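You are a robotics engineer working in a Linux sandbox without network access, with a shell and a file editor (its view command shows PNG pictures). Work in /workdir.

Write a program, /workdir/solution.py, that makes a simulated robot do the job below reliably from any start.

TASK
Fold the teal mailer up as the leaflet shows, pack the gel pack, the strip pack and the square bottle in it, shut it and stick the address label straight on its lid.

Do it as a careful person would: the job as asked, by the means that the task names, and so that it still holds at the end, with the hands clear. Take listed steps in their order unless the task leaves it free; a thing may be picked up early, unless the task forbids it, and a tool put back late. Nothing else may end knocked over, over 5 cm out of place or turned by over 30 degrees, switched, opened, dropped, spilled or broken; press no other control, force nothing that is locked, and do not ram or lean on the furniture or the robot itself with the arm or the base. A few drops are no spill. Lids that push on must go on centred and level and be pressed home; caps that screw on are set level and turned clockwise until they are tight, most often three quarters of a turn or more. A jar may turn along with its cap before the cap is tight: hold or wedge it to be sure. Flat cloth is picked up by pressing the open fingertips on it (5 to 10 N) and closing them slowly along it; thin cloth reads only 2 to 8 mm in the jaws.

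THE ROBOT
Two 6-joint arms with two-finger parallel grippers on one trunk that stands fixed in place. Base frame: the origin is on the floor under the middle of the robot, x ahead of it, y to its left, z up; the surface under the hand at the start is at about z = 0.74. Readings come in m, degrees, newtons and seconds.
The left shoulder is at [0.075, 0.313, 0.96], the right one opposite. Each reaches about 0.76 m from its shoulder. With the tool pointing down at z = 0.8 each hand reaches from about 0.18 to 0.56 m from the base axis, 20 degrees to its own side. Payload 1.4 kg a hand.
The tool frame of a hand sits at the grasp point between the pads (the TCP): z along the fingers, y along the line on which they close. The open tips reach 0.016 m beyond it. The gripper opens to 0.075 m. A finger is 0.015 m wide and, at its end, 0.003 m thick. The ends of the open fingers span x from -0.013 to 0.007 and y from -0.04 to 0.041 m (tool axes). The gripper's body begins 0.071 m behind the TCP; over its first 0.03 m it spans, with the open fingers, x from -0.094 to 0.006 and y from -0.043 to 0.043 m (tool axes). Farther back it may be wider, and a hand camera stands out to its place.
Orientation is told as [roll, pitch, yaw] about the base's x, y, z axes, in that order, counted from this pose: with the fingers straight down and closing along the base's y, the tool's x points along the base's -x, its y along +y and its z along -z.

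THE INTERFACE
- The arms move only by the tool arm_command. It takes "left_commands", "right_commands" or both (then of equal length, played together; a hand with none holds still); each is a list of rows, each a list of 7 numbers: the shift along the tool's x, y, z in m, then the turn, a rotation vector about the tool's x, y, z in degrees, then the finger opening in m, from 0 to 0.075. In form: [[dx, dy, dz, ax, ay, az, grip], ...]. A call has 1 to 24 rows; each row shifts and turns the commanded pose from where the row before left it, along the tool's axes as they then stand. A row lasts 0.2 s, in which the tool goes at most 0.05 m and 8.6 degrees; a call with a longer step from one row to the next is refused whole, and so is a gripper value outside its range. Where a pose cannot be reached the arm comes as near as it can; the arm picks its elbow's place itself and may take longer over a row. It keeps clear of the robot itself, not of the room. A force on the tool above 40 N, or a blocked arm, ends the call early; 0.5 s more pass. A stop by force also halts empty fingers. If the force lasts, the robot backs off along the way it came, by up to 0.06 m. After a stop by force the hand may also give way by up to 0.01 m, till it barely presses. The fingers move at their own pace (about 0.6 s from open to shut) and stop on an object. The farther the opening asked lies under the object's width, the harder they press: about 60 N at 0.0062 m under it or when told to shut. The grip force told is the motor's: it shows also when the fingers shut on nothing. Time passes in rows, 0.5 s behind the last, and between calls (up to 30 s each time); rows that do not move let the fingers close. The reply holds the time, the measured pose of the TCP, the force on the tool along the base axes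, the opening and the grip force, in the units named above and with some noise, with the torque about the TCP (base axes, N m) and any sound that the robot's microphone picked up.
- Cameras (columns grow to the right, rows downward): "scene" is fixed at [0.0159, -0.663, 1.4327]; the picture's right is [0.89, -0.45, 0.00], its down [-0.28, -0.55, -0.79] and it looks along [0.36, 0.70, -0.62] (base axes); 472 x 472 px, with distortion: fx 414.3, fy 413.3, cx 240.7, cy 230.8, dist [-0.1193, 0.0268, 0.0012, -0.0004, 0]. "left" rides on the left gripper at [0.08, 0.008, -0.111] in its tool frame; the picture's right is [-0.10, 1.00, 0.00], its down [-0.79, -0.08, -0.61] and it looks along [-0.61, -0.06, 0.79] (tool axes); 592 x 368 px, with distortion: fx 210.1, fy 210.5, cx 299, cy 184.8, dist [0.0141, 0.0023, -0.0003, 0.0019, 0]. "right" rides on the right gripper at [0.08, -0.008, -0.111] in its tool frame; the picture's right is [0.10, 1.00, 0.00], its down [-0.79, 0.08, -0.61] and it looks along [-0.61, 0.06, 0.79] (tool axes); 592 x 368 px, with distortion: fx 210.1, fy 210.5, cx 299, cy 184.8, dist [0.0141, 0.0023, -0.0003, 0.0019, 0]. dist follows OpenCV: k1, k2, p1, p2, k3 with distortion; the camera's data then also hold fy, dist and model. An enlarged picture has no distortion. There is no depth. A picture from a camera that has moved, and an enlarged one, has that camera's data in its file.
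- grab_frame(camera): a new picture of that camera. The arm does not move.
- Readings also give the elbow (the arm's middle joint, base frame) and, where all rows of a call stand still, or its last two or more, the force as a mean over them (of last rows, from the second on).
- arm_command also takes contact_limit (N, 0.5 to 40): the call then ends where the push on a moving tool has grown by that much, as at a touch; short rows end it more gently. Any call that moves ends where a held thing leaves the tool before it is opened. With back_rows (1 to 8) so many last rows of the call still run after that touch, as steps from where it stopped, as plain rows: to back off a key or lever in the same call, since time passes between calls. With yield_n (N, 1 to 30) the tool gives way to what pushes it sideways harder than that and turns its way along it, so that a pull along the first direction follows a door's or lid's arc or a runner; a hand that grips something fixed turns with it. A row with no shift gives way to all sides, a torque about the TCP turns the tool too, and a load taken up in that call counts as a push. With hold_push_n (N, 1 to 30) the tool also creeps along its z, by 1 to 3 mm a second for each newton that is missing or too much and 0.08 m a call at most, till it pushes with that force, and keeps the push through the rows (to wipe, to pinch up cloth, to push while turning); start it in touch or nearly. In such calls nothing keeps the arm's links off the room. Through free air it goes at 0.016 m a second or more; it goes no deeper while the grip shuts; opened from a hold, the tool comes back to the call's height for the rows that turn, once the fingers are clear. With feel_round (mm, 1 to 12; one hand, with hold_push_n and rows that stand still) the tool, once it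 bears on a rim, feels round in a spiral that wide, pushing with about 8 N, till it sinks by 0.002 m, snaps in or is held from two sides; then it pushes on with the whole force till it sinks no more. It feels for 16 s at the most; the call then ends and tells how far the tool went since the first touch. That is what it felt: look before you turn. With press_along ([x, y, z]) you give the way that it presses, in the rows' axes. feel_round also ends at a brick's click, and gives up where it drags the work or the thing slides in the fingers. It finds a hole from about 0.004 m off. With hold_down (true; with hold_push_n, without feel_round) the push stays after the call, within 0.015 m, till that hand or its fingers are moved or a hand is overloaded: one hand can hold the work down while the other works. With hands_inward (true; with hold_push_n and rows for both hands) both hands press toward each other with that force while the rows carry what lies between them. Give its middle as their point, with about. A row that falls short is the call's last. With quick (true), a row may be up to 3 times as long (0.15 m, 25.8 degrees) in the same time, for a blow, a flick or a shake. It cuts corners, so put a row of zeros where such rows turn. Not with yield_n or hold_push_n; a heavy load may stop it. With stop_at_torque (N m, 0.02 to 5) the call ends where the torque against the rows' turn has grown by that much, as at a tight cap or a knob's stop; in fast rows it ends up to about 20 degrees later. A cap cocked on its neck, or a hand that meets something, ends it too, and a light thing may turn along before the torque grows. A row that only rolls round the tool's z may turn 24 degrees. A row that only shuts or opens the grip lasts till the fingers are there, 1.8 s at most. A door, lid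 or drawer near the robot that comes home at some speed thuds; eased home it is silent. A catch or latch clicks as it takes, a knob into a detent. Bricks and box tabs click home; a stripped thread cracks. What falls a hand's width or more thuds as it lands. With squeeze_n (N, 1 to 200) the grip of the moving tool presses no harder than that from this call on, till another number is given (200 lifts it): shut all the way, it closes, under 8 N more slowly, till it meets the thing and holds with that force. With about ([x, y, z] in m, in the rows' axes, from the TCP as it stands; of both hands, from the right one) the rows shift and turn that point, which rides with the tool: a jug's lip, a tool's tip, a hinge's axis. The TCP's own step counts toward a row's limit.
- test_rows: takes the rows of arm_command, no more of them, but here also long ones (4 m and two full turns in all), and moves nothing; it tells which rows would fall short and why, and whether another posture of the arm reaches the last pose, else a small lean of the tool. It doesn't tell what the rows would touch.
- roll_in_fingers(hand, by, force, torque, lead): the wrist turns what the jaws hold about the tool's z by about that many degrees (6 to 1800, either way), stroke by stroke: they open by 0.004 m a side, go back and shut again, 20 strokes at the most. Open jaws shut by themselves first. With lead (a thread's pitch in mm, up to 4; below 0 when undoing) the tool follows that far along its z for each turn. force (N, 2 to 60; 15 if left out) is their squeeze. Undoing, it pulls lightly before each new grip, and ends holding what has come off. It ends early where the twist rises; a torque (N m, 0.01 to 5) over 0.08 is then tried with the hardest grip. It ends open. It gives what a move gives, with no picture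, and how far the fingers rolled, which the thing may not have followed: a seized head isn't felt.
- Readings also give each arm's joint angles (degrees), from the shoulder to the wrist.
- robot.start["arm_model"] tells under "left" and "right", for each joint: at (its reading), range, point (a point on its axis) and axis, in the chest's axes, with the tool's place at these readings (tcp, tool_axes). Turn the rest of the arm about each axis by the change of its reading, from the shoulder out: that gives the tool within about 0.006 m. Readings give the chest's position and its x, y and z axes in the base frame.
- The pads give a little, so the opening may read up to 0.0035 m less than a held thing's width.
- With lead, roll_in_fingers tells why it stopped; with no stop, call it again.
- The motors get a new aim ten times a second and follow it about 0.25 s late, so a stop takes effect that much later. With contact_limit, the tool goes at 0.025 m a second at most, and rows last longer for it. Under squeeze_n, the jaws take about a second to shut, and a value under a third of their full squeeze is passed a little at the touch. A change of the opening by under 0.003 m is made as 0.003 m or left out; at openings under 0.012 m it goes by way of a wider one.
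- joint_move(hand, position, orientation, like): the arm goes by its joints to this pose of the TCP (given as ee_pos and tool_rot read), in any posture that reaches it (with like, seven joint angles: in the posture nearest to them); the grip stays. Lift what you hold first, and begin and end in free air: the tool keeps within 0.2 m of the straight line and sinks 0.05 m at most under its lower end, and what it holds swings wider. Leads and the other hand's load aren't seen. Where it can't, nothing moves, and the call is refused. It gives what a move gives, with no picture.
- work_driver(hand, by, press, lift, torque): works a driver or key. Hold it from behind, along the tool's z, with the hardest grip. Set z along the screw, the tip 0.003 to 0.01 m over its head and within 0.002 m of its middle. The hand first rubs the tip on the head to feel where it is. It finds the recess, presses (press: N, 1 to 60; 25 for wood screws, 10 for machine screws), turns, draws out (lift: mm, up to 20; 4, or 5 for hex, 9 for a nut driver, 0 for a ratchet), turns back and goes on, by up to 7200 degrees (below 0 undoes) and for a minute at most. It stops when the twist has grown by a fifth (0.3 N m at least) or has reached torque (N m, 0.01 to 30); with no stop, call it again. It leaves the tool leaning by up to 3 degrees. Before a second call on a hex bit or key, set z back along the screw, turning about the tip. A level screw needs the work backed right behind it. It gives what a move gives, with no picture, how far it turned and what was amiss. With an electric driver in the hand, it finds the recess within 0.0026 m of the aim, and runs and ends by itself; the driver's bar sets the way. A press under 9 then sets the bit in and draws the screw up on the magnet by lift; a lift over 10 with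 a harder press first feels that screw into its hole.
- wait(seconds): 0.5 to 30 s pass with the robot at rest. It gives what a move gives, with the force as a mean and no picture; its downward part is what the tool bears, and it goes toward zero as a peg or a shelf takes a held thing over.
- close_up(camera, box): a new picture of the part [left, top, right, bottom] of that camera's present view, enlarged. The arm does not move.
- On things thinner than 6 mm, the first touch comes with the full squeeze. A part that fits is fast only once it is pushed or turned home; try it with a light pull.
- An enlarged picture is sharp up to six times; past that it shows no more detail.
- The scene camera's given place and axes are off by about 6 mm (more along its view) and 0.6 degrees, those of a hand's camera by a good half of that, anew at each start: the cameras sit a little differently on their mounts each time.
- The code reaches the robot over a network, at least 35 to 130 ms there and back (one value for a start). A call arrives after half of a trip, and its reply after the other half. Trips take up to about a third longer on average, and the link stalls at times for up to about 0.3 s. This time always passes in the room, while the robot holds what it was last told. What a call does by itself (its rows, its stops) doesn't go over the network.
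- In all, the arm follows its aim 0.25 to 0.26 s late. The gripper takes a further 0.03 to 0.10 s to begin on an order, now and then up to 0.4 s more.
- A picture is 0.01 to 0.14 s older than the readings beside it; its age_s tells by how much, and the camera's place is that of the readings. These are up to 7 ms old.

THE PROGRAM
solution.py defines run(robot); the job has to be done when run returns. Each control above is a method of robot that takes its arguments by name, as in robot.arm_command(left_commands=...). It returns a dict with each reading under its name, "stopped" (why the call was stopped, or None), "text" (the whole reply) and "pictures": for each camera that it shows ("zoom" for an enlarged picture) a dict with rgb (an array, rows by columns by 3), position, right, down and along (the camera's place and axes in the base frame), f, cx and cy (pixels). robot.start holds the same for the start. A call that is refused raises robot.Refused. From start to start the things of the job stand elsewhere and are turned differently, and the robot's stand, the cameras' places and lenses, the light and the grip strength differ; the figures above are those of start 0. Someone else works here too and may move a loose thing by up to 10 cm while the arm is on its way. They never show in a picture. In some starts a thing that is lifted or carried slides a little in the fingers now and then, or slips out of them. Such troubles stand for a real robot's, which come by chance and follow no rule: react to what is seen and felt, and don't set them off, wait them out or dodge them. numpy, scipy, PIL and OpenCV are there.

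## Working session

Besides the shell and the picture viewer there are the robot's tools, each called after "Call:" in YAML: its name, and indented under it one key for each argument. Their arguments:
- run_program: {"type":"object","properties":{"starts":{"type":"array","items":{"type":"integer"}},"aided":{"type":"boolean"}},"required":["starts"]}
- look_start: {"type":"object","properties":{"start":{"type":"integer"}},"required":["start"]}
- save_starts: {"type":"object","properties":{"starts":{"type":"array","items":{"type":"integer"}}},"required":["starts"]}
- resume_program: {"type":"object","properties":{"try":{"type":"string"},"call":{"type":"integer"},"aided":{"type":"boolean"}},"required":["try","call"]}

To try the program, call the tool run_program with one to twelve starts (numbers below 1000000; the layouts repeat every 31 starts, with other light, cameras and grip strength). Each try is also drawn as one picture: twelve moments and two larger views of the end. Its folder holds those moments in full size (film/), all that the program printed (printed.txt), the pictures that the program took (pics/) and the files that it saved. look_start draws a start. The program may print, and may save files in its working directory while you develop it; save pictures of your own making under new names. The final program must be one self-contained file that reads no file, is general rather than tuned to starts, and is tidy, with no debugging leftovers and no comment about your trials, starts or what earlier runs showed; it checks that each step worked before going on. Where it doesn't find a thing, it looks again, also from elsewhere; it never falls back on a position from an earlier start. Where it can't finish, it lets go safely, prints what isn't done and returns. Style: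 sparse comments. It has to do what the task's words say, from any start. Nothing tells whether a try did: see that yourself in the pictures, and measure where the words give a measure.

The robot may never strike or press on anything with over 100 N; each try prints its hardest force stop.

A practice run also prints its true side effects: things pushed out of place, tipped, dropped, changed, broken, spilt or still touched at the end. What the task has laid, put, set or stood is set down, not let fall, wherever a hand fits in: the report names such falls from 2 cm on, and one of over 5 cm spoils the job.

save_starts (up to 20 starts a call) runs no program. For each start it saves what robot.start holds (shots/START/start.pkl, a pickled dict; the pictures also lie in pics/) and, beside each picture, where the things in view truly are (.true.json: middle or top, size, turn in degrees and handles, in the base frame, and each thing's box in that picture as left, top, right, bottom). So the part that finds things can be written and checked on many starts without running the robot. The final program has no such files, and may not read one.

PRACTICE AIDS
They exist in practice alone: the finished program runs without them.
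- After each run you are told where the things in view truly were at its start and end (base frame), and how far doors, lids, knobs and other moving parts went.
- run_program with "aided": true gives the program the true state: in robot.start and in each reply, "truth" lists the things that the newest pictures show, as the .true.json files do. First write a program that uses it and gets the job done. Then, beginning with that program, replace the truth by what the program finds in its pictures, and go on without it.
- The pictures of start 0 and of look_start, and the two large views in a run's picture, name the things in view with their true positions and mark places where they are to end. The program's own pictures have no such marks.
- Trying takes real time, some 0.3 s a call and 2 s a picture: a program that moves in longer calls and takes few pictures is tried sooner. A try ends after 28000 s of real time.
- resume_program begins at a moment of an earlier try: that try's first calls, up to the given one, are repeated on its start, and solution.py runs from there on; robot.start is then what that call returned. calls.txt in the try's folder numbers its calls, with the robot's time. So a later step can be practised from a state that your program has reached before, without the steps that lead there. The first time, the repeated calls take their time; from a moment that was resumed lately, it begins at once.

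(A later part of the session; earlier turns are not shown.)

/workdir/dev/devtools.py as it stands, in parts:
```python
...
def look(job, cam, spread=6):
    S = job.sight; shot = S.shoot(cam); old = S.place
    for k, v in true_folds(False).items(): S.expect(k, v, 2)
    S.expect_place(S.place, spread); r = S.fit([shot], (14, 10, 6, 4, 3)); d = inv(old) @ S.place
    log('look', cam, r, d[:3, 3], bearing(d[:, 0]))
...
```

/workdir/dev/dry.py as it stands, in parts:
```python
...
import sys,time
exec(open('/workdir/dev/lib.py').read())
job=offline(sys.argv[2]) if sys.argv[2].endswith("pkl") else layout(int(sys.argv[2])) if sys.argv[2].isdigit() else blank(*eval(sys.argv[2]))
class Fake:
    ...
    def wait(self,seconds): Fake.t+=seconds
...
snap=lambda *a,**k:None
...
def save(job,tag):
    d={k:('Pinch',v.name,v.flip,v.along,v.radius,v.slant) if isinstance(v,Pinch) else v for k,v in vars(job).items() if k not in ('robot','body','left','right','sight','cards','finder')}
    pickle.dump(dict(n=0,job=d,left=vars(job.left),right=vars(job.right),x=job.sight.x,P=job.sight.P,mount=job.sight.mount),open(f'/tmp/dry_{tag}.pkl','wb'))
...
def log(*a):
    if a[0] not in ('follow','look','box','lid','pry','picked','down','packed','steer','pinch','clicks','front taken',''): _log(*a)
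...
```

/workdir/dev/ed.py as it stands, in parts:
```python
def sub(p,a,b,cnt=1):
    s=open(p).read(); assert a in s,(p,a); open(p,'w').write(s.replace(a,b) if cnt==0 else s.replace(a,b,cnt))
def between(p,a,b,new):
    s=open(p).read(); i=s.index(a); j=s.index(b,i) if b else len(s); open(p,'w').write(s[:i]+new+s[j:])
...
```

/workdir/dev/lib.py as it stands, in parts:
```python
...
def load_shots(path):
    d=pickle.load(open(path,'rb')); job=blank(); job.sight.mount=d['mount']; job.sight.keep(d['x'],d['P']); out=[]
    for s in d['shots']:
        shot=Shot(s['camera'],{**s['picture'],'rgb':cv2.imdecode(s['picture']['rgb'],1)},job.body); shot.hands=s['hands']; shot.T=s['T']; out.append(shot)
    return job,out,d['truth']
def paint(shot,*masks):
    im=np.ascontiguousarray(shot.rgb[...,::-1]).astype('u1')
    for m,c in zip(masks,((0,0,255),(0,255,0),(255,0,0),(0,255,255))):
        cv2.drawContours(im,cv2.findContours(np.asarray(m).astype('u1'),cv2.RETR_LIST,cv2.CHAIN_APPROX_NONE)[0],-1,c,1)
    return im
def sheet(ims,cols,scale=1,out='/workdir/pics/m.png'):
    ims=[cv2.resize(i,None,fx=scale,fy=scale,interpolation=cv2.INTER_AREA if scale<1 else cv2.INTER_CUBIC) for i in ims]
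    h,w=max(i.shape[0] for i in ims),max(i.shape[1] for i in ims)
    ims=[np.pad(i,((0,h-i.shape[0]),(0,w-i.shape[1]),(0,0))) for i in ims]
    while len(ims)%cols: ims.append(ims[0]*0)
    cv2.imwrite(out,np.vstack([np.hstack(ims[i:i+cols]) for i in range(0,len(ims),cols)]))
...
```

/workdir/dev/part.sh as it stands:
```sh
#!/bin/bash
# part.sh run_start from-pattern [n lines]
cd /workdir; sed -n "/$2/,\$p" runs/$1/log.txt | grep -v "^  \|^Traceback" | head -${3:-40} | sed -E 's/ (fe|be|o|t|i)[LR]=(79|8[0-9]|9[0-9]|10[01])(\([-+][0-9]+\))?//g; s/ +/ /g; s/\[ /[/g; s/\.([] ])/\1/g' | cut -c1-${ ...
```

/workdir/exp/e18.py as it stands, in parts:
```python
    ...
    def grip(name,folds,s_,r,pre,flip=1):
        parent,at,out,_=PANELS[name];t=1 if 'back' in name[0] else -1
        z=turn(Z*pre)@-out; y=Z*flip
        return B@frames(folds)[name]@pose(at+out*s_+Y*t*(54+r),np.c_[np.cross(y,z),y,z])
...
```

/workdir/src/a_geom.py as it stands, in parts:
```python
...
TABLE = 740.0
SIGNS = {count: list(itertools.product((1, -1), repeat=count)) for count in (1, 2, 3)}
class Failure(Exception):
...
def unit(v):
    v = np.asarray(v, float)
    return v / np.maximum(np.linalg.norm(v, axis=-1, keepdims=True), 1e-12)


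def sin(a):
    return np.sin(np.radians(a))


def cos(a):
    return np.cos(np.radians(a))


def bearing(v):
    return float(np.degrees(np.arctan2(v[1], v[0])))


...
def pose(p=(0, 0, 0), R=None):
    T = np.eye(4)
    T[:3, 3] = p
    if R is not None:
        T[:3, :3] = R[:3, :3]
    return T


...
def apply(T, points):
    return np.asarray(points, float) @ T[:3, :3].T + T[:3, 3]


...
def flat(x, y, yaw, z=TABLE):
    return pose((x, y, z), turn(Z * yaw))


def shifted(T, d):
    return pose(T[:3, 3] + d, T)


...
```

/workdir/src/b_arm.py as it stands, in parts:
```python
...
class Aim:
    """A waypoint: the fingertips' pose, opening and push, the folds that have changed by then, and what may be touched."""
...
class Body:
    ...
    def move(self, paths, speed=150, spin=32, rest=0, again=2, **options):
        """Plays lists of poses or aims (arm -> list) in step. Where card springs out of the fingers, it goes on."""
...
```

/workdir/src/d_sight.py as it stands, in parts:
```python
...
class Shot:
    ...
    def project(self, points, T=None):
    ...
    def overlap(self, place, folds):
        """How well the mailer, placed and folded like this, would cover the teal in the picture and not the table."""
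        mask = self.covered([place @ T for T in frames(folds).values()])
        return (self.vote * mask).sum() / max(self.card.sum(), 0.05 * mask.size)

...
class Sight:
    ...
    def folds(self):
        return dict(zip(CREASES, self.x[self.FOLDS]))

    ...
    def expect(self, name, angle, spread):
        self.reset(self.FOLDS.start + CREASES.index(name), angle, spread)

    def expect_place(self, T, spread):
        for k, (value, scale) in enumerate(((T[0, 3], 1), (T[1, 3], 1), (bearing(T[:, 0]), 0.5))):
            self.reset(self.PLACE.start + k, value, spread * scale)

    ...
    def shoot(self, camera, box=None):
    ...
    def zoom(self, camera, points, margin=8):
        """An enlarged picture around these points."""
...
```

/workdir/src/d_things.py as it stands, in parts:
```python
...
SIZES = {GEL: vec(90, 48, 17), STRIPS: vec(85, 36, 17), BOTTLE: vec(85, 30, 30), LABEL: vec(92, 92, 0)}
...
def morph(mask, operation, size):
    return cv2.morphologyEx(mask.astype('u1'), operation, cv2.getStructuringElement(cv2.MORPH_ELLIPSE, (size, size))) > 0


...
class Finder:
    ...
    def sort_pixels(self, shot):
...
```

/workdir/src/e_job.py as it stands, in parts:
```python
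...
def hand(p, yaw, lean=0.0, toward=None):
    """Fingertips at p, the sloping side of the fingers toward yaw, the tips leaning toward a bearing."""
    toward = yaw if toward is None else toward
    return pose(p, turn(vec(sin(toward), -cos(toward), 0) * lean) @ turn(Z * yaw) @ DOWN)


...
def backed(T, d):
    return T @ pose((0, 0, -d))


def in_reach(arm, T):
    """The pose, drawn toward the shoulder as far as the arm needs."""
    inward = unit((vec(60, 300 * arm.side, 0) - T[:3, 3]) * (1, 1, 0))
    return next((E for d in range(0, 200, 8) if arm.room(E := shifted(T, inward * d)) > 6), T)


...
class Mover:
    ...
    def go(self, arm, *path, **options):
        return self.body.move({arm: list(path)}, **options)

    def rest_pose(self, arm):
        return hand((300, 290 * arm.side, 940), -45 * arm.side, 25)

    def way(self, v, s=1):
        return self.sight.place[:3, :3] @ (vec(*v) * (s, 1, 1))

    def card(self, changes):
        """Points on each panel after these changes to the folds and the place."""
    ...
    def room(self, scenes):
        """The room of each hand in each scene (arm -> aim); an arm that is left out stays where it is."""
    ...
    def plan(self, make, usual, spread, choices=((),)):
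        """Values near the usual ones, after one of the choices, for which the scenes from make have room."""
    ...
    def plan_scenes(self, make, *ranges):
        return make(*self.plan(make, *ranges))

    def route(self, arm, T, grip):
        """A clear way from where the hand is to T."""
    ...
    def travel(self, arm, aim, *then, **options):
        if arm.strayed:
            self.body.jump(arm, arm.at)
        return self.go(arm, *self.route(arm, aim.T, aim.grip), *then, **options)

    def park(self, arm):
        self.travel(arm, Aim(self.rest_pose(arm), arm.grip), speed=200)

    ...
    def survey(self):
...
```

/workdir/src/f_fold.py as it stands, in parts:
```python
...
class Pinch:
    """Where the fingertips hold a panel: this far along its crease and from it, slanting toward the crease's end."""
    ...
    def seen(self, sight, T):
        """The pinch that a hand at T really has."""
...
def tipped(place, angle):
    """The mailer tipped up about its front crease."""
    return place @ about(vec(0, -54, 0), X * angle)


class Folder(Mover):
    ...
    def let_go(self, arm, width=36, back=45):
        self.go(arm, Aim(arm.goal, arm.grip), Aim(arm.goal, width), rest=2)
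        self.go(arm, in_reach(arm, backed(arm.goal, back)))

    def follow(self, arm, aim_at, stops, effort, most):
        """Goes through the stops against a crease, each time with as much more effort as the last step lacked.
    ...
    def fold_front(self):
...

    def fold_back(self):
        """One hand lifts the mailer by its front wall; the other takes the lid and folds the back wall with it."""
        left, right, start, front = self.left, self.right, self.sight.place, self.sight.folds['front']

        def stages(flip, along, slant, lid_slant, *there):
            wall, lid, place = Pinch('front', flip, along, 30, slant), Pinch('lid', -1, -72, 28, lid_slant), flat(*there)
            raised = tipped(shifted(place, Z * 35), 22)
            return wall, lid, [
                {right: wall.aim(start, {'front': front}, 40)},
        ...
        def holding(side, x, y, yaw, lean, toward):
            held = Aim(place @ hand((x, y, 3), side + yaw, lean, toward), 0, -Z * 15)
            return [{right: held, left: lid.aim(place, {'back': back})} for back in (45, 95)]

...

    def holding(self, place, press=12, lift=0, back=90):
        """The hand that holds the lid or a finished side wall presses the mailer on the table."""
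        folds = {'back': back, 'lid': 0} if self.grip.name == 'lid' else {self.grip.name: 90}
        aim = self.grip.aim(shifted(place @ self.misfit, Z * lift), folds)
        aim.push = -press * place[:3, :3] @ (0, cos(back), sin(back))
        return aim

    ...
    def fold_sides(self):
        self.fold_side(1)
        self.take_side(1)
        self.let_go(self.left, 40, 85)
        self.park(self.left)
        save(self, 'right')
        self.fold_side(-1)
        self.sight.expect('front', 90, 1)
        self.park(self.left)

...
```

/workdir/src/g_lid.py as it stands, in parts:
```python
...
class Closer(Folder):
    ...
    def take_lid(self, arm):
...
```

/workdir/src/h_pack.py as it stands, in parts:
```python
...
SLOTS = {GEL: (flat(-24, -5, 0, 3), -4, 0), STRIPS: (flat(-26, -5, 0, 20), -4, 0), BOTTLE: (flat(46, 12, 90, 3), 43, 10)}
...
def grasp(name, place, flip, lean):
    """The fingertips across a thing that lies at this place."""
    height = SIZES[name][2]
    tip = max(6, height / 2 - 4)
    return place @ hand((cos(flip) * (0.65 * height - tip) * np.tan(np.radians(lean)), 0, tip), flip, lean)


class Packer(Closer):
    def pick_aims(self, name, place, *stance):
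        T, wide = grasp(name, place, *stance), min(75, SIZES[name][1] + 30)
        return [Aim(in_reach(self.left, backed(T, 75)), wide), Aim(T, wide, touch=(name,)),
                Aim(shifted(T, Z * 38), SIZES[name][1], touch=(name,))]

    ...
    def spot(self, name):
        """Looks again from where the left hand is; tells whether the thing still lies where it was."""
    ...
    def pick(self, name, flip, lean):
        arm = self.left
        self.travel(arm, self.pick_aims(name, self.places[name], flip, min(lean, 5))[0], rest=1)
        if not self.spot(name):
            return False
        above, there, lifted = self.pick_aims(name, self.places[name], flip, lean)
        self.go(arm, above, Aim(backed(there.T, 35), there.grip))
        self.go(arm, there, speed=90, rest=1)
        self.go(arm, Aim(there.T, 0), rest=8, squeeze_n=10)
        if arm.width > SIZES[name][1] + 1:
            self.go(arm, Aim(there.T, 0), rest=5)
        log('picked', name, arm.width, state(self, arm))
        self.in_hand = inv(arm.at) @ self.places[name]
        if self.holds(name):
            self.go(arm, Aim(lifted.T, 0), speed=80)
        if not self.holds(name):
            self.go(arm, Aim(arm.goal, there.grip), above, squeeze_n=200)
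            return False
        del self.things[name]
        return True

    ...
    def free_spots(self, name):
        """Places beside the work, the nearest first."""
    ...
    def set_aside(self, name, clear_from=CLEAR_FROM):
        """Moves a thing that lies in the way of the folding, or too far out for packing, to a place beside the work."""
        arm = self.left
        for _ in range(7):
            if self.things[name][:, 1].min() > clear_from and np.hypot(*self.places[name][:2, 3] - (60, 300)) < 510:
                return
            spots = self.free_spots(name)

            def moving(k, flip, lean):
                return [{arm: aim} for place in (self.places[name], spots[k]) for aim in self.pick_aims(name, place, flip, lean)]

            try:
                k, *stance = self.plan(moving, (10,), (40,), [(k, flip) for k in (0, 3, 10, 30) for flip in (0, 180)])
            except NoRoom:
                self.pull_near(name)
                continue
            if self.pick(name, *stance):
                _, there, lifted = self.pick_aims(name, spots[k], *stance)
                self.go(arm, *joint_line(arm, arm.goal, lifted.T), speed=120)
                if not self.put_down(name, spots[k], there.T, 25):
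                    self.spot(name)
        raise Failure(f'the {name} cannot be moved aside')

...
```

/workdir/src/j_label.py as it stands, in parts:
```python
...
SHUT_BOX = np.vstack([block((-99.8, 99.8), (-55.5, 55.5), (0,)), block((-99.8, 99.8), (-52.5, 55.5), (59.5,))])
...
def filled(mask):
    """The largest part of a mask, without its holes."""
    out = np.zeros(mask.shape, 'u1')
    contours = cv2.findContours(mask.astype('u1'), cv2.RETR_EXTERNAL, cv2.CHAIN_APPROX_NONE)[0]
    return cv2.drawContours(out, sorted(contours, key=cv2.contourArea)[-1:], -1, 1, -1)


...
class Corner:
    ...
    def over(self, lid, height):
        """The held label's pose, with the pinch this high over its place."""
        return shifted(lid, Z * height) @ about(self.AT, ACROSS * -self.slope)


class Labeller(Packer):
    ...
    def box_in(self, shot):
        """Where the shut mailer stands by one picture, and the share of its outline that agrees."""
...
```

View /workdir/pics/m.png

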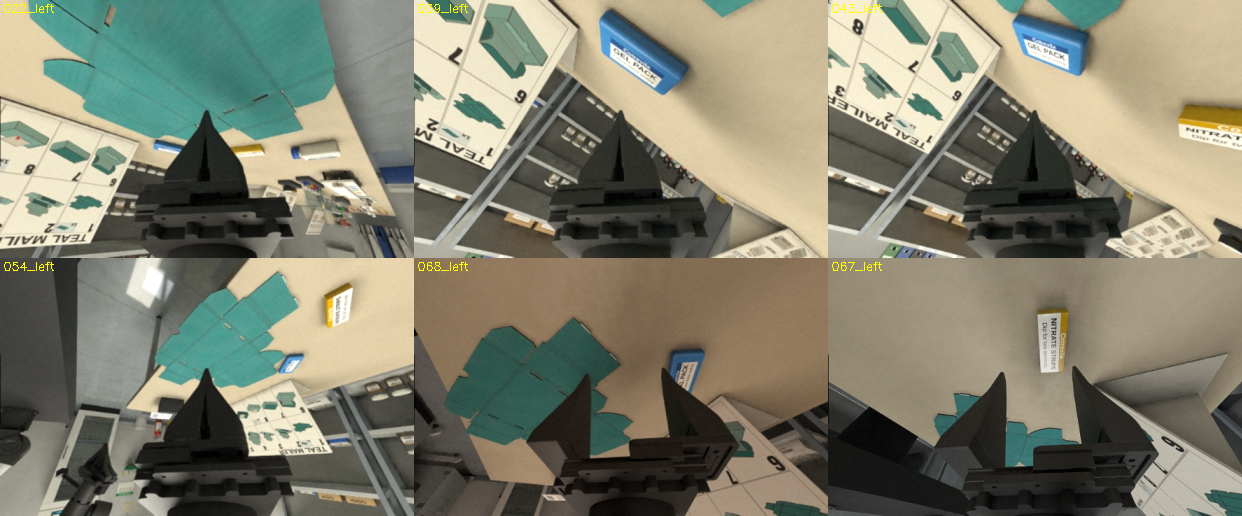

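```bash
cd /workdir; cat > /tmp/e.py <<'EOF'
exec(open('/workdir/dev/ed.py').read())
T='/workdir/src/d_things.py'; H='/workdir/src/h_pack.py'; J='/workdir/src/j_label.py'
sub(H,'''        self.travel(arm, self.pick_aims(name, self.places[name], flip, min(lean, 5))[0], rest=1)
        if not self.spot(name):
            return False
        above, there, lifted = self.pick_aims(name, self.places[name], flip, lean)
''','''        views = [backed(grasp(name, self.places[name], flip, less), 75) for less in np.linspace(min(lean, 5), lean, 8)]
        view = next((T for T in views if arm.room(T) > 6), in_reach(arm, views[-1]))
        self.travel(arm, Aim(view, min(75, SIZES[name][1] + 30)), rest=1)
        if not self.spot(name):
            return False
        above, there, lifted = self.pick_aims(name, self.places[name], flip, lean)
        if min(arm.room(there.T), arm.room(lifted.T)) < 3:
            return False
''')
sub(H,'''            spots = self.free_spots(name)

            def moving(k, flip, lean):
                return [{arm: aim} for place in (self.places[name], spots[k]) for aim in self.pick_aims(name, place, flip, lean)]

            try:
                k, *stance = self.plan(moving, (10,), (40,), [(k, flip) for k in (0, 3, 10, 30) for flip in (0, 180)])
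''','''            spots, start = self.free_spots(name), self.places[name]
            farther = shifted(start, 15 * unit(start[:3, 3] - (60, 300, TABLE)))

            def moving(k, flip, lean):
                return [{arm: aim} for place in (farther, start, spots[k]) for aim in self.pick_aims(name, place, flip, lean)]

            try:
                k, *stance = self.plan(moving, (10,), (32,), [(k, flip) for k in (0, 3, 10, 30) for flip in (0, 180)])
''')
sub(H,'''        for _ in range(7):
            if self.things[name][:, 1]''','''        for _ in range(9):
            if self.things[name][:, 1]''')
between(F,'''    def fold_back(self):''','''    def holding(self, place, press=12''','''    def take_lid(self):
        """One hand lifts the mailer by its front wall, so that the other can take the lid; then it is set down tipped."""
        left, right, start, front = self.left, self.right, self.sight.place, self.sight.folds['front']

        def stages(flip, along, slant, lid_slant, *there):
            wall, lid, place = Pinch('front', flip, along, 30, slant), Pinch('lid', -1, -76, 28, lid_slant), flat(*there)
            raised = tipped(shifted(place, Z * 35), 22)
            return wall, lid, [
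                {right: wall.aim(start, {'front': front}, 40)},
                {right: wall.aim(raised, {'front': 52}), left: lid.aim(raised, {'front': 52}, 60)},
                {right: Aim(self.rest_pose(right), 0), left: lid.aim(place, {'back': 132, 'lid': -6}, press=10)},
                {left: lid.aim(raised, {'front': 52}, 60, back=85)}]

        def lifting(*values):
            return stages(*values)[2]

        values = self.plan(lifting, (45, 10, -62, *start[:2, 3], bearing(start[:, 0])), (30, 25, 12, 50, 60, 25), SIGNS[1])
        (wall, lid, scenes), place = stages(*values), flat(*values[-3:])
        raised = shifted(place, Z * 35)
        self.travel(right, wall.aim(start, {'front': front}, 40, back=50), scenes[0][right])
        self.go(right, wall.aim(start, {'front': front}), rest=3)
        self.go(right, wall.aim(shifted(start, Z * 15), {'front': 55}), wall.aim(raised, {'front': 45}),
                wall.aim(raised, {'front': 30}), rest=4, speed=100)
        self.sight.expect_place(place, 5)
        shots = [self.sight.zoom('scene', np.vstack(list(self.card(scenes[1][left].folds).values())), 30),
                 self.sight.shoot('left')]
        tilt = max(range(0, 46, 2), key=lambda t: sum(shot.overlap(tipped(raised, t), {'front': 30 + t}) for shot in shots))
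        taking = lid.aim(tipped(raised, tilt), {}, 60)
        self.things['shown'] = np.vstack(list(self.card(taking.folds).values()))
        self.travel(left, Aim(backed(taking.T, 85), 60))
        del self.things['shown']
        for short in (0, 6, 12):
            self.go(left, Aim(backed(taking.T, short), 60), Aim(backed(taking.T, short), 0), rest=3, speed=100)
            log('lid taken', tilt, short, left.width, right.width)
            if left.width < 4.5:
                break
        taken = 1 < left.width < 4.5
        if not taken:
            self.let_go(left, 60, 85)
        self.body.move({right: [wall.aim(tipped(place, 16 * taken), {'front': front})],
                        **{left: [backed(lid.aim(tipped(place, 16), {}).T, short)] for _ in range(taken)}}, speed=80, rest=1)
        self.let_go(right)
        self.grip = Pinch('lid', -1, lid.along - short, 32, lid.slant) if taken else None

    def crank_back(self, back):
        """The right hand pins the floor while the left, which holds the lid, raises the back wall and folds it over."""
        left, right, place = self.left, self.right, self.sight.place

        def pinning(side, x, y, yaw, lean, toward):
            pin = Aim(place @ hand((x, y, 3), side + yaw, lean, toward), 0, -Z * 15)
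            return [{right: pin, left: self.grip.aim(place, {'back': angle, 'lid': 0})} for angle in (45, 97)]

        def folding(angle, steep=False):
            aim = self.grip.aim(place, {'back': angle, 'lid': np.clip((70 - angle) / 4, -8, 0)})
            slope = min(180, angle + 70) if steep else angle
            aim.push = self.way((0, -sin(slope), cos(slope))) / cos(slope - angle)
            return aim

        pin = self.plan_scenes(pinning, (40, 10, 0, 28, 90), (30, 15, 30, 8, 40), ((0,), (180,)))[0][right]
        self.travel(right, Aim(backed(pin.T, 60), 0))
        lying = self.grip.aim(place @ pose(Y * (8 if back < 45 else 0)), {'back': back, 'lid': 0})
        self.body.move({right: [Aim(shifted(pin.T, Z * 20), 0), Aim(pin.T, 0, -Z * 4), pin], left: [left.goal, lying]}, speed=80)
        effort = self.follow(left, folding, (max(back, 58),), 2, 9)
        self.sight.expect('back', max(back, 58) - 10, 8)
        self.sight.expect('lid', 10, 7)
        self.look(right, moved=12)
        place, self.grip = self.sight.place, self.grip.seen(self.sight, left.at)
        log('pinch', self.grip.along, self.grip.radius, self.grip.slant)
        effort = self.follow(left, folding, (76, 88, 95), effort, 9)
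        self.follow(left, lambda angle: folding(angle, True), (95,), effort, 6)
        snap(self, 'held', ('scene',), arm=left)
        self.sight.expect('back', 92, 5)
        self.go(right, Aim(right.goal, 0), backed(right.goal, 70))
        self.park(right)
        most = max(angle for angle in range(110, 142, 2) if angle == 110 or left.room(folding(angle).T) > 2)
        self.follow(left, lambda angle: folding(angle, True), [*np.linspace(107, most, 4), most], effort, 7)
        snap(self, 'over', ('scene',), arm=left)
        self.robot.wait(seconds=20)
        self.go(left, *[self.grip.aim(place, {'back': angle}, press=8) for angle in range(most - 10, 94, -10)],
                self.grip.aim(place, {'back': 90}, press=8), rest=1)
        self.sight.expect('back', 85, 7)
        self.sight.expect('lid', 4, 7)
        self.look(right, moved=12)
        self.grip = self.grip.seen(self.sight, left.at)
        log('pinch', self.grip.along, self.grip.radius, self.grip.slant)

    def fold_back(self):
        for _ in range(3):
            self.take_lid()
            if self.grip:
                break
            self.body.move({arm: self.route(arm, self.rest_pose(arm), 0) for arm in (self.left, self.right)})
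            self.look(self.left, self.right, moved=14)
        else:
            raise Failure('the lid cannot be taken')
        for back in (40, 80, 80):
            self.crank_back(back)
            if self.sight.folds['back'] > 80 and self.sight.folds['lid'] < 11:
                return
        if self.sight.folds['back'] < 70:
            raise Failure('the back wall does not stay up')

''')
EOF
python3 /tmp/e.py; cat dev/ed.py dev/dryall.sh; cat > exp/e57.py <<'EOF'
def experiment(job):
    job.survey()
    save(job, 'cal')
    for name in sorted(SLOTS, key=lambda n: np.hypot(job.places[n][0, 3] - 60, job.places[n][1, 3] - 400)): job.set_aside(name)
    job.park(job.left)
    save(job, 'clear')
    job.fold_front()
    save(job, 'front')
    job.fold_back()
    save(job, 'back')
EOF
python3 dev/dry.py exp/e57.py 3 2>&1 | tail -12 | cut -c1-200
```

```text
def sub(p,a,b,cnt=1):
    s=open(p).read(); assert a in s,(p,a); open(p,'w').write(s.replace(a,b) if cnt==0 else s.replace(a,b,cnt))
def between(p,a,b,new):
    s=open(p).read(); i=s.index(a); j=s.index(b,i) if b else len(s); open(p,'w').write(s[:i]+new+s[j:])
A,B,M,R,D,E,F=('/workdir/src/'+n+'.py' for n in 'a_geom b_arm c_model c_room d_sight e_job f_fold'.split())
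G='/workdir/src/g_lid.py'
#!/bin/bash
# usage: dryall.sh exp threshold [layouts]
cd /workdir; e=$1; th=$2; shift; shift
export OMP_NUM_THREADS=1 OPENBLAS_NUM_THREADS=1
echo ${@:-$(seq 0 30)} | tr ' ' '\n' | xargs -P2 -I{} sh -c "python3 dev/dry.py $e {} > /tmp/dry_{}.txt 2>&1"
for k in ${@:-$(seq 0 30)}; do python3 - $k $th <<'P'
import sys,re
k,th=sys.argv[1],float(sys.argv[2]); L=open(f'/tmp/dry_{k}.txt').read().split('\n'); out=[]
for l in L:
    m=re.match(r'plan (\w+) \[(.*?)\] \[.*?\] ([\d.]+) ?(.*)',l)
    if m and float(m[3])>th: out.append(f"{m[1]}[{' '.join(m[2].replace('.','').split())}] {m[3]} {m[4]}")
    elif l.startswith('route') and float(l.split()[2])>3*th: out.append(re.sub(' +',' ',l))
    elif re.match(r'\w*(Failure|Error)',l): out.append('!! '+l)
print(k,'|'.join(out)[:600], '' if any('!!' in o for o in out) else L[-2][11:])
P
done
plan prying [ 1.  1. -1. 45.  0. 28.] [ 28.  34. 169.  50.  50.  50.] 0.0 
plan prying [ 1.  1. -1. 45.  0. 28.] [ 28.  34. 167.  50.  50.  50.] 0.0 
plan bringing [  1.   1.   1.  29. -11. 399. -35. -43.] [ 9. 29. 70. 10.  6. 50.] 0.02 
plan cranking [  1. -40. -14. 404. -33. -44.] [21. 14. 20. 50. 50. 20.] 0.0 
robot time 169 cpu 6.5
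Traceback (most recent call last):
  File "/workdir/dev/dry.py", line 60, in <module>
    try: experiment(job)
         ~~~~~~~~~~^^^^^
  File "<string>", line 9, in experiment
  File "<string>", line 1536, in fold_back
TypeError: Closer.take_lid() missing 1 required positional argument: 'arm'
```

```bash
cd /workdir; cat src/j_label.py
```

```text
# ---------------------------------------------------------------- the label
# Its frame: y runs from the edge that stands off the feeder to the top of the text.

LABEL_PLACE = flat(20, 0, 0, 58.5)
LABEL_CORNERS = np.array([(46, -46, 0), (46, 46, 0), (-46, 46, 0), (-46, -46, 0)], float)
DIAGONAL, ACROSS = unit((-1, 1, 0)), unit((1, 1, 0))
SHUT_BOX = np.vstack([block((-99.8, 99.8), (-55.5, 55.5), (0,)), block((-99.8, 99.8), (-52.5, 55.5), (59.5,))])


def along_outline(corners, count=14):
    return np.vstack([np.linspace(a, b, count + 2)[1:-1] for a, b in zip(corners, np.roll(corners, -1, 0))])


def filled(mask):
    """The largest part of a mask, without its holes."""
    out = np.zeros(mask.shape, 'u1')
    contours = cv2.findContours(mask.astype('u1'), cv2.RETR_EXTERNAL, cv2.CHAIN_APPROX_NONE)[0]
    return cv2.drawContours(out, sorted(contours, key=cv2.contourArea)[-1:], -1, 1, -1)


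def fit_outline(views, outline, spread):
    """Values that lay an outline on the masks' borders in the views (shot, mask, hidden), and the share that agrees."""
    fields = [cv2.blur(cv2.distanceTransform(1 - mask, cv2.DIST_L2, 5) - cv2.distanceTransform(mask, cv2.DIST_L2, 5), (3, 3))
              for _, mask, _ in views]

    def misses(u):
        points = outline(u * spread)
        return np.concatenate([sample(field, shot.project(points)) * apply(inv(shot.T), points)[:, 2] / shot.picture['f']
                               for (shot, _, _), field in zip(views, fields)])

    u = np.zeros(len(spread))
    for reach in (16, 12, 8, 6, 4, 3, 2, 1.5, 1.5):
        shown = np.concatenate([shot.within(uv) & (sample(hidden, uv) < 0.5)
                                for shot, _, hidden in views for uv in [shot.project(outline(u * spread))]])
        r, J = misses(u), slopes(misses, u)
        w = shown / (1 + (r / reach) ** 2) ** 2 / reach ** 2
        u = u - np.linalg.solve(np.eye(len(u)) + J.T @ (J * w[:, None]), u + J.T @ (w * r))
    return u * spread, (abs(misses(u))[shown] < 2).sum() / max(shown.sum(), len(shown) / 2)


def drooping(points, along, across):
    """Points of the label where it hangs from its first corner."""
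    return points - Z * (along * (points @ DIAGONAL / 130 + 0.5) ** 2 + across * (points @ ACROSS / 65) ** 2)[:, None]


class Corner:
    """A pinch on the right corner of the label's free edge."""
    AT = vec(33, -31, 0)

    def __init__(self, flip, slant, bend, slope):
        self.flip, self.slant, self.bend, self.slope = flip, slant, bend, slope
        self.ahead = vec(-sin(slant), cos(slant), 0)
        self.local = pose(self.AT, np.c_[np.cross(flip * Z, self.ahead), flip * Z, self.ahead])

    def lifting(self, label, bend, shift, grip=0):
        """The corner bent up, and moved along and off the label."""
        return Aim(label @ pose((0, *shift)) @ about(self.AT + Y * 16, X * -bend) @ self.local, grip, touch=(LABEL,))

    def reaching(self, label, back):
        """The open fingers level with the label's free edge."""
        aim = self.lifting(label, self.bend, (-16 * (1 - cos(self.bend)), -16 * sin(self.bend) + 3), 28)
        aim.T = shifted(aim.T, label[:3, :3] @ self.ahead * -back)
        return aim

    def peeling(self, label):
        return [self.lifting(label, bend, shift) for bend, shift in ((45, (0, 3)), (55, (10, 22)), (55, (25, 50)), (50, (30, 85)))]

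    def over(self, lid, height):
        """The held label's pose, with the pinch this high over its place."""
        return shifted(lid, Z * height) @ about(self.AT, ACROSS * -self.slope)


class Labeller(Packer):
    # Over the lid: the left fingertips' x, y and height, and the hand's yaw and lean.
    VIEWS = (20, 0, 170, 90, 22), (-90, 10, 150, 70, 25)
    LAID = 9

    def on_lid(self, x, y, z, yaw, lean, toward=0, press=0):
        return Aim(self.sight.place @ hand((x, y, z), yaw, lean, toward), 0, -Z * press, touch=NAMES)

    def box_in(self, shot):
        """Where the shut mailer stands by one picture, and the share of its outline that agrees."""
        place = self.sight.place
        rim = along_outline(SHUT_BOX[cv2.convexHull(shot.project(apply(place, SHUT_BOX)).astype('f4'), returnPoints=False)[:, 0]])
        hidden = np.maximum(shot.masked, morph(shot.label, cv2.MORPH_DILATE, 9))
        mask = filled(morph(shot.card + shot.label > 0, cv2.MORPH_CLOSE, 13))
        values, share = fit_outline([(shot, mask, hidden)], lambda v: apply(place @ flat(*v), rim), vec(8, 8, 4, 1.5))
        return place @ flat(*values), share

    def watch(self):
        """Two pictures of the shut mailer from above; each camera's pose is put right by the mailer's outline."""
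        def viewing(*values):
            return [{self.left: self.on_lid(*values)}]

        shots, places = [], []
        for view in self.VIEWS:
            self.travel(self.left, self.plan_scenes(viewing, view, (20, 15, 20, 20, 15))[0][self.left], rest=2)
            shot = self.sight.zoom('left', apply(self.sight.place, np.vstack([SHUT_BOX, SHUT_BOX * (0.8, 1, 2)])), 14)
            self.finder.sort_pixels(shot)
            keep_shots(self, 'watch', [shot])
            shot.label = filled(morph(shot.kinds['white'], cv2.MORPH_OPEN, 21))
            place, share = self.box_in(shot)
            log('box', share, (inv(self.sight.place) @ place)[:3, 3], bearing((inv(self.sight.place) @ place)[:, 0]))
            if share < 0.5:
                return None
            shots.append(shot)
            places.append(place)
        self.sight.expect_place(blend(*places, 0.5), 2)
        for shot, place in zip(shots, places):
            shot.T = self.sight.place @ inv(place) @ shot.T
        return shots

    def watch_box(self):
        for _ in range(3):
            shots = self.watch()
            if shots:
                return shots
            self.sight.expect_place(self.covering([self.sight.shoot('left'), self.sight.shoot('scene')]), 6)
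        raise Failure('the mailer does not look shut')

    def lid_angle(self, shots):
        """The fold of the lid at which its print looks alike from both sides."""
        def likeness(angle):
            points = apply(self.lid_frame(angle), block(np.arange(-92, -25, 0.7), np.arange(135, 210, 0.7), (-HALF,)))
            return np.corrcoef([sample(shot.light, shot.project(points)) for shot in shots])[0, 1]

        return max(range(60, 96), key=likeness)

    def label_in(self, shots, expected, spread):
        """The corners of the label as the pictures show it, or None."""
        def shaped(points, v):
            return apply(expected @ about(Corner.AT, v[3:6]) @ pose(v[:3]), drooping(points, *v[6:]))

        rim = along_outline(LABEL_CORNERS)
        values, share = fit_outline([(shot, shot.label, shot.masked) for shot in shots], lambda v: shaped(rim, v), spread)
        log('label', share, values)
        return shaped(LABEL_CORNERS, values) if share > 0.55 else None

    def label_error(self, corners):
        """The corners' offsets from their places on the lid, and the label's turn against its place."""
        seen = apply(inv(self.sight.place @ LABEL_PLACE), corners)
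        return seen - LABEL_CORNERS, bearing((np.sum(LABEL_CORNERS * seen), np.cross(LABEL_CORNERS, seen)[:, 2].sum()))

    def spot_label(self):
        arm = self.right
        for _ in range(3):
            old = self.places[LABEL]
            ahead = bearing(old[:3, 3] - (60, -300, 0))
            self.travel(arm, Aim(in_reach(arm, hand(old[:3, 3] + Z * 70, ahead, 8)), 75), rest=2)
            shots = [self.glance(arm)]
            keep_shots(self, 'feeder', shots)
            if not self.find(LABEL, shots, old):
                self.seek(arm, LABEL)
            elif np.linalg.norm((self.places[LABEL] - old)[:3, 3]) < 30:
                return self.places[LABEL]
        raise Failure('the label is not to be seen')

    def peel_label(self):
        arm, label, lid = self.right, self.spot_label(), self.sight.place @ LABEL_PLACE

        def labelling(*stance):
            corner = Corner(*stance)
            laid = corner.over(lid, self.LAID) @ corner.local
            return [{arm: aim} for aim in (corner.reaching(label, 45), corner.reaching(label, 0), corner.peeling(label)[-1],
                                           Aim(shifted(laid, Z * 90), 0), Aim(laid, 0, touch=NAMES),
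                                           Aim(backed(laid, 35), 12, touch=NAMES))]

        corner = Corner(*self.plan(labelling, (30, 32, 22), (35, 12, 18), SIGNS[1]))
        self.travel(arm, corner.reaching(label, 45), rest=2)
        self.go(arm, corner.reaching(label, 0), speed=60, rest=2)
        snap(self, 'reached', ('right',), arm=arm)
        self.go(arm, corner.lifting(label, corner.bend, (0, -3)), rest=3)
        self.go(arm, *corner.peeling(label), speed=30)
        hover = corner.over(lid, 35 + 112 * sin(corner.slope)) @ corner.local
        self.go(arm, *joint_line(arm, arm.goal, shifted(hover, Z * 40)), hover, speed=100, rest=2)
        return corner

    def lay_label(self, corner):
        """Brings the label's lowest corner over its place, sets it down there and lowers the rest; False if none is held."""
        arm = self.right
        for left in range(4, -1, -1):
            corners = self.label_in(self.watch_box(), arm.at @ inv(corner.local), vec(8, 8, 5, 10, 10, 10, 15, 8))
            if corners is None:
                return False
            offsets, skew = self.label_error(corners)
            log('hover', offsets.ravel(), skew, label_truth(self))
            height = offsets[2, 2]
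            fix = pose(self.way(-offsets[2])) @ about(corners[2], Z * -skew)
            if not left or np.linalg.norm(offsets[2, :2]) < 2.5 and abs(skew) < 2 and height < 18:
                break
            self.go(arm, shifted(fix @ arm.at, Z * 11), speed=40, rest=2)
        save(self, 'hover')
        lid, start = self.sight.place @ LABEL_PLACE, fix @ arm.at
        pivot = apply(lid, LABEL_CORNERS[2])
        first = start[:3, 3] - pivot
        last = unit(first * (1, 1, 0)) * (np.linalg.norm(first) - 1.5) + Z * self.LAID
        self.go(arm, shifted(start, Z * 6), start, speed=15, rest=1)
        snap(self, 'touch', ('left',), arm=arm); log(label_truth(self))
        swing = unit(np.linspace(first, last, 7)) * np.linspace(*np.linalg.norm([first, last], axis=1), 7)[:, None]
        self.go(arm, *[pose(pivot + p, start) for p in swing[1:]], speed=20, rest=2)
        snap(self, 'laid', ('left',), arm=arm); log(label_truth(self))
        return True

    def release_label(self):
        arm, helper = self.right, self.left

        def pinning(yaw, lean, toward):
            return [{helper: self.on_lid(10, 8, z, yaw, lean, toward, press)} for z, press in ((95, 0), (66, 0), (58.5, 7))]

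        above, near, pinned = (scene[helper] for scene in self.plan_scenes(pinning, (60, 22, 20), (50, 15, 50)))
        self.travel(helper, above, near)
        self.go(helper, pinned.T, pinned, speed=25, rest=1)
        self.go(arm, Aim(shifted(arm.goal, Z * 4), 12), rest=3)
        snap(self, 'open', ('left',), arm=arm)
        self.go(arm, backed(arm.goal, 35), speed=40)
        snap(self, 'out', ('left',), arm=arm); log(label_truth(self))
        self.go(arm, shifted(arm.goal, Z * 50))
        self.go(helper, pinned.T, above, speed=60)

    def smooth_label(self):
        """One hand holds the mailer down while the other strokes the label, from its middle outward."""
        arm, holder = self.right, self.left

        def stroking(lean, yaw, own_lean, toward):
            held = self.on_lid(-68, 0, 58.5, yaw, own_lean, toward, 11)
            return [{holder: held, arm: self.on_lid(x, y, 58.5, 90, lean, 180, 4)} for x, y in ((-20, 0), (60, 38), (60, -38))]

        lean, *stance = self.plan(stroking, (15, 70, 28, 0), (12, 40, 12, 40))
        held = stroking(lean, *stance)[0][holder]
        self.travel(holder, Aim(shifted(held.T, Z * 35), 0), shifted(held.T, Z * 8))
        self.go(holder, held.T, held, speed=30)
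        middle = self.on_lid(20, 0, 58.5, 90, lean, 180).T
        self.travel(arm, Aim(shifted(middle, Z * 35), 0))
        for s in (1, -1):
            self.go(arm, shifted(middle, Z * 8), middle, speed=50)
            lanes = [(20 + 40 * x * (-1) ** k, s * 12.5 * k) for k in range(4) for x in (1, -1)]
            self.go(arm, *[self.on_lid(x, y, 58.5, 90, lean, 180, 4) for x, y in [(20, 0)] + lanes], speed=50)
            snap(self, 'wiped', ('left',), arm=arm); log(label_truth(self))
            self.go(arm, arm.goal, shifted(arm.goal, Z * 25), speed=60)
        self.go(holder, held.T, shifted(held.T, Z * 35), speed=60)
        self.park(arm)

    def stick_label(self):
        self.park(self.right)
        log('lid', self.lid_angle(self.watch_box()), ang('lid'))
        for _ in range(3):
            if self.lay_label(self.peel_label()):
                break
            self.park(self.right)
        else:
            raise Failure('the label does not come off its feeder')
        self.release_label()
        self.smooth_label()
        corners = self.label_in(self.watch_box(), self.sight.place @ LABEL_PLACE, vec(6, 6, 1, 1, 1, 5, 1, 1))
        offsets, skew = self.label_error(corners)
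        log('done', offsets.mean(0), skew, label_truth(self))


class Job(Labeller):
    pass
```

```bash
cd /workdir; cat > /tmp/e.py <<'EOF'
exec(open('/workdir/dev/ed.py').read())
sub(F,'def take_lid(self):','def lift_to_lid(self):'); sub(F,'self.take_lid()','self.lift_to_lid()')
between(F,'''        taken = 1 < left.width < 4.5
''','''    def crank_back''','''        if 1 < left.width < 4.5:
            self.grip = Pinch('lid', -1, lid.along - short, 32, lid.slant)
            self.body.move({right: [wall.aim(tipped(place, 16), {'front': front})],
                            left: [backed(lid.aim(tipped(place, 16), {}).T, short)]}, speed=80, rest=1)
        else:
            self.let_go(left, 60, 85)
            self.go(right, wall.aim(place, {'front': front}), speed=80, rest=1)
        self.let_go(right)

''')
sub(F,'''            self.body.move({arm: self.route(arm, self.rest_pose(arm), 0) for arm in (self.left, self.right)})
''','''            self.park(self.left)
            self.park(self.right)
''')
EOF
python3 /tmp/e.py;  python3 dev/dry.py exp/e57.py 3 2>&1 | tail -7 | cut -c1-200; for s in 0 29 6 12 20; do echo == $s; W=250 dev/part.sh 090_start$s "SAVED shut" 22; done
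```

```text
plan prying [ 1.  1. -1. 45.  0. 28.] [ 28.  34. 167.  50.  50.  50.] 0.0 
plan bringing [  1.   1.   1.  29. -11. 399. -35. -43.] [ 9. 29. 70. 10.  6. 50.] 0.02 
plan cranking [  1. -40. -14. 404. -33. -44.] [21. 14. 20. 50. 50. 20.] 0.0 
plan lifting [ -1.  45.  10. -66. 426. -23. -58.] [ 5. 17. 27.  5. 18. 50.] 0.66 1l.casing:wL=5 2l.casing:wL=5
lid taken 22 0 4 4
plan pinning [  0.  57.  -2.  18.  22. 102.] [ 22.  17. 134.   5.   5.  50.] 1.09 0r.casing:front=5 0l.casing:wL=7 1r.casing:front=5 1l.casing:wL=7
robot time 238 cpu 10.5
== 0
[606] SAVED shut
[607] plan viewing [20 0 170 90 22] [27 205 206 50 50 50] 0.0 
[609] box 0.76 [9.5 -0.5 0.2] -0.55
[609] plan viewing [-90 10 150 70 25] [32 183 194 50 50 50] 0.0 
[611] box 0.59 [9.9 2 -0.7] 0.42
[611] lid 86 82
[613] find address label 0.98 at [420.8 -368.5 75 ] off [13.8 1.5] 0.4
[613] plan labelling [1 40 32 32] [6 37 20 50 50 50] 0.0 
[616] reached [0.371, -0.008, 0.741] -92.0 t0 wL=112 lid=82 flap=97 back=91 front=89 | r at [400.3 21.2 74.8] goal [401 23.4 78 ] F [-0.8 1.7 -0.4] w 27.9
[620] plan viewing [20 0 170 90 22] [27 205 207 50 50 31] 0.0 
[622] box 0.77 [-0.1 -0.7 -0.2] -0.37
[622] plan viewing [-90 10 150 70 25] [32 183 195 50 50 50] 0.0 
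[624] box 0.45 [0.1 1.1 -0.8] 0.26
[626] plan viewing [20 0 170 90 22] [27 205 207 50 50 37] 0.0 
[628] box 0.75 [5.4 -0.9 -0.3] -0.44
[628] plan viewing [-90 10 150 70 25] [32 183 195 50 50 50] 0.0 
[630] box 0.43 [6.2 1.5 -0.9] 0.47
[632] plan viewing [20 0 170 90 22] [27 205 207 50 50 37] 0.0 
[634] box 0.73 [5.1 -0.5 -0.1] -0.32
[634] plan viewing [-90 10 150 70 25] [32 183 195 50 50 50] 0.0 
[636] box 0.44 [6.2 1.2 -0.8] 0.37
[638] Traceback (most recent call last):
== 29
[604] SAVED shut
[605] plan viewing [20 0 170 90 22] [29 205 215 50 50 50] 0.0 
[607] box 0.62 [15 -5.9 -1.1] -5.73
[607] plan viewing [-90 10 150 70 25] [34 183 202 50 50 50] 0.0 
[609] box 0.86 [13.5 -6.9 -0.8] -5.66
[609] lid 95 91
[611] find address label 0.85 at [575.5 -271.3 75 ] off [10.5 12.7] 1.6
[611] plan labelling [-1 44 32 29] [6 63 20 50 50 50] 0.0 
[615] reached [0.381, -0.018, 0.741] -99.0 t0 wL=103 lid=91 back=91 flap=88 | r at [249.8 178.4 77.8] goal [250.7 178.1 78 ] F [-0.2 3.3 -2.6] w 27.5
[619] plan viewing [20 0 170 90 22] [26 205 209 50 50 32] 0.0 
[621] box 0.71 [0.5 0.6 -0.9] -0.08
[621] plan viewing [-90 10 150 70 25] [31 183 209 50 50 50] 0.0 
[623] box 0.96 [0.2 -0.2 -1.2] -0.65
[623] label 0.86 [5.4 -0.3 1.9 -6.8 0.8 0.1 20.6 2.6]
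[623] hover [3.3 2.8 100.1 14.6 -10.8 52.7 24.5 -23 10.9 11.5 -7.1 62.5] -0.41 TRUE label [0.365, -0.05, 0.853] -89.0 t46 [0.811, 0.895] lid [0.381, -0.018, 0.797] None 91.2 box [0.381, -0.018, 0.741] -99.0
[624] plan viewing [20 0 170 90 22] [26 205 209 50 50 20] 0.0 
[626] box 0.8 [0.6 0.6 -0.4] 0.36
[626] plan viewing [-90 10 150 70 25] [30 183 210 50 50 50] 0.0 
[628] box 0.48 [-0.2 1.1 -0.4] 0.29
[630] plan viewing [20 0 170 90 22] [26 205 209 50 50 20] 0.0 
[632] box 0.8 [0.1 0.6 -0.4] 0.3
[632] plan viewing [-90 10 150 70 25] [30 183 210 50 50 50] 0.0 
== 6
[517] SAVED shut
[518] plan viewing [20 0 170 90 22] [27 205 217 50 50 50] 0.0 
[520] box 0.69 [7.6 2.8 -0.5] 0.27
[520] plan viewing [-90 10 150 70 25] [32 183 203 50 50 50] 0.0 
[522] box 0.9 [7.1 1.7 -1.2] 0.53
[522] lid 95 91
[524] find address label 1.0 at [510.6 -373.1 75 ] off [7.6 -2.1] 0.4
[524] plan labelling [-1 25 30 33] [6 51 20 50 50 50] 0.0 
[528] reached [0.391, -0.005, 0.741] -90.0 t0 wL=103 lid=91 back=91 flap=88 | r at [396.7 83.2 78.6] goal [396 83.3 78 ] F [-0.3 3.5 -1.7] w 28.1
[532] plan viewing [20 0 170 90 22] [26 205 219 50 50 32] 0.0 
[534] box 0.71 [-0 1 -0.5] 0.12
[534] plan viewing [-90 10 150 70 25] [33 183 203 50 50 50] 0.0 
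[536] box 0.91 [-0.1 -0.8 -0.4] 0.25
[536] label 0.77 [-2.3 -0.4 1 -7.5 0.2 -0 16.3 2 ]
[536] hover [-3.4 1.3 106.1 11.1 -14.5 56.3 22.1 -26.6 13 6.1 -8.7 66.2] -1.53 TRUE label [0.379, -0.034, 0.857] -81.0 t48 [0.812, 0.902] lid [0.392, -0.005, 0.797] None 91.2 box [0.391, -0.005, 0.741] -90.0
[537] plan viewing [15 3 169 84 25] [29 202 216 50 50 19] 0.0 
[539] box 0.76 [0.5 1.2 -0 ] -0.03
[539] plan viewing [-90 10 150 70 25] [33 183 203 50 50 50] 0.0 
[541] box 0.6 [0.1 0.5 -1.5] 0.44
[541] label 0.44 [-4.2 -1.8 1.6 -9.8 -1.2 0.3 13 1.8]
[544] missed address label 0.41
[551] missed address label 0.23
== 12
[645] SAVED shut
[646] plan viewing [20 0 170 90 22] [26 205 217 50 50 50] 0.0 
[648] box 0.72 [5.4 -0.8 -1.5] -2.49
[648] plan viewing [-90 10 150 70 25] [31 183 209 50 50 50] 0.0 
[650] box 0.89 [5 0.5 -2.1] -3.0
[650] lid 95 91
[652] find address label 0.99 at [479.2 -426.7 75 ] off [5.2 -0.7] 0.6
[652] plan labelling [-1 43 32 28] [8 61 20 50 50 50] 0.0 
[655] reached [0.389, -0.003, 0.741] -97.0 t0 wL=103 lid=91 back=91 flap=88 | r at [428.9 95.3 76.8] goal [428.5 94.2 78 ] F [-0.2 1.2 -0.8] w 28.4
[659] plan viewing [20 0 170 90 22] [24 205 216 50 50 34] 0.0 
[661] box 0.75 [0.5 -0.5 -0.5] 0.32
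[661] plan viewing [-90 10 150 70 25] [29 183 215 50 50 50] 0.0 
[663] box 0.76 [-0.6 -1.1 -1.2] -0.4
[663] label 0.84 [-0.6 -0.5 2.3 -7.8 1.2 0 19.9 2.1]
[663] hover [-2.9 2 97.5 8.3 -11.7 49.9 17 -22.8 10.1 4.1 -6.4 62.5] -0.83 TRUE label [0.375, -0.029, 0.852] -89.0 t45 [0.811, 0.893] lid [0.39, -0.003, 0.797] None 91.4 box [0.389, -0.003, 0.741] -97.0
[664] plan viewing [20 0 170 90 22] [25 205 215 50 50 25] 0.0 
[666] box 0.85 [0.8 0.2 -0.2] 0.37
[666] plan viewing [-90 10 150 70 25] [29 183 215 50 50 50] 0.0 
[668] box 0.5 [-0.1 1.8 -1.1] 0.35
[668] label 0.46 [-2.1 -0.7 1.9 -11.1 -1.3 0.4 12.9 1.8]
[671] find address label 0.49 at [489.5 -422.5 75 ] off [25.5 -25.5] 174.6
[671] plan labelling [-1 43 32 28] [8 61 20 50 50 50] 0.0 
== 20
[526] SAVED shut
[527] plan viewing [20 0 170 90 22] [29 205 203 50 50 50] 0.0 
[529] box 0.88 [8.6 7.2 -0.1] 0.61
[529] plan viewing [-90 10 150 70 25] [34 183 190 50 50 50] 0.0 
[531] box 0.73 [8.6 9.1 -1.1] 1.35
[531] lid 87 82
[533] find address label 1.0 at [510.9 -390.3 75 ] off [11.9 0.7] 0.4
[533] plan labelling [-1 37 32 28] [6 57 20 50 50 50] 0.0 
[536] reached [0.377, -0.011, 0.741] -89.0 t0 wL=103 lid=82 flap=96 back=91 front=89 wR=103 | r at [400 75.5 76.9] goal [397.9 76.7 78 ] F [-0 6.5 -4.2] w 28.3
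[540] plan viewing [20 0 170 90 22] [28 205 211 50 50 33] 0.0 
[542] box 0.9 [-0.7 -0.5 -0.8] -0.07
[542] plan viewing [-90 10 150 70 25] [34 183 194 50 50 50] 0.0 
[544] box 0.57 [-0.4 1.9 -1.2] 0.73
[544] label 0.96 [-1 0.9 2.4 -7.1 1.4 -0.8 22.1 4 ]
[544] hover [-3.2 1.4 97.4 11.1 -13.3 48.7 20.1 -22 8 4.8 -5.8 59.3] -2.45 TRUE label [0.368, -0.038, 0.851] -82.0 t45 [0.809, 0.893] lid [0.378, -0.011, 0.805] None 82.4 box [0.377, -0.011, 0.741] -89.0
[545] plan viewing [20 0 170 90 22] [28 205 211 50 50 23] 0.0 
[547] box 0.96 [-0.3 -0.6 -0.7] -0.17
[547] plan viewing [-90 10 150 70 25] [34 183 194 50 50 50] 0.0 
[549] box 0.66 [0.4 1.6 -0.8] 0.89
[549] label 0.93 [-2.1 -0.2 2.1 -7.2 2 -0.4 23.9 5 ]
[549] hover [-21.4 24.5 100.4 -10.1 9.5 50 -1.1 -2.6 10.1 -13 13.4 62.1] -0.01 TRUE label [0.39, -0.019, 0.854] -79.0 t45 [0.812, 0.896] lid [0.378, -0.011, 0.805] None 82.4 box [0.377, -0.011, 0.741] -89.0
[550] plan viewing [20 0 170 90 22] [28 205 212 50 50 22] 0.0 
```

```bash
cd /workdir; cat > /tmp/v.py <<'EOF'
exec(open('/workdir/dev/lib.py').read())
ims=[]
for s,ns in ((0,(611,622,624)),(29,(623,626,628)),(6,(536,539,541)),(12,(663,666,668))):
    for n in ns:
        job,(shot,),truth=load_shots(f'/workdir/runs/090_start{s}/shots_{n}_watch.pkl')
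        job.finder.sort_pixels(shot)
        shot.label = filled(morph(shot.kinds['white'], cv2.MORPH_OPEN, 21))
        place,share=job.box_in(shot)
        mask = filled(morph(shot.card + shot.label > 0, cv2.MORPH_CLOSE, 13))
        im=paint(shot,mask,shot.label,shot.masked>0.5)
        cv2.polylines(im,[cv2.convexHull(shot.project(apply(place,SHUT_BOX)).astype('i4'))],True,(0,255,255),1)
        cv2.putText(im,f'{s} {n} {share:.2f}',(5,20),0,0.7,(255,255,255),2)
        ims.append(im)
sheet(ims,3,0.8)
EOF
rm -f pics/m.png; python3 /tmp/v.py
```

```text
(no output)
```

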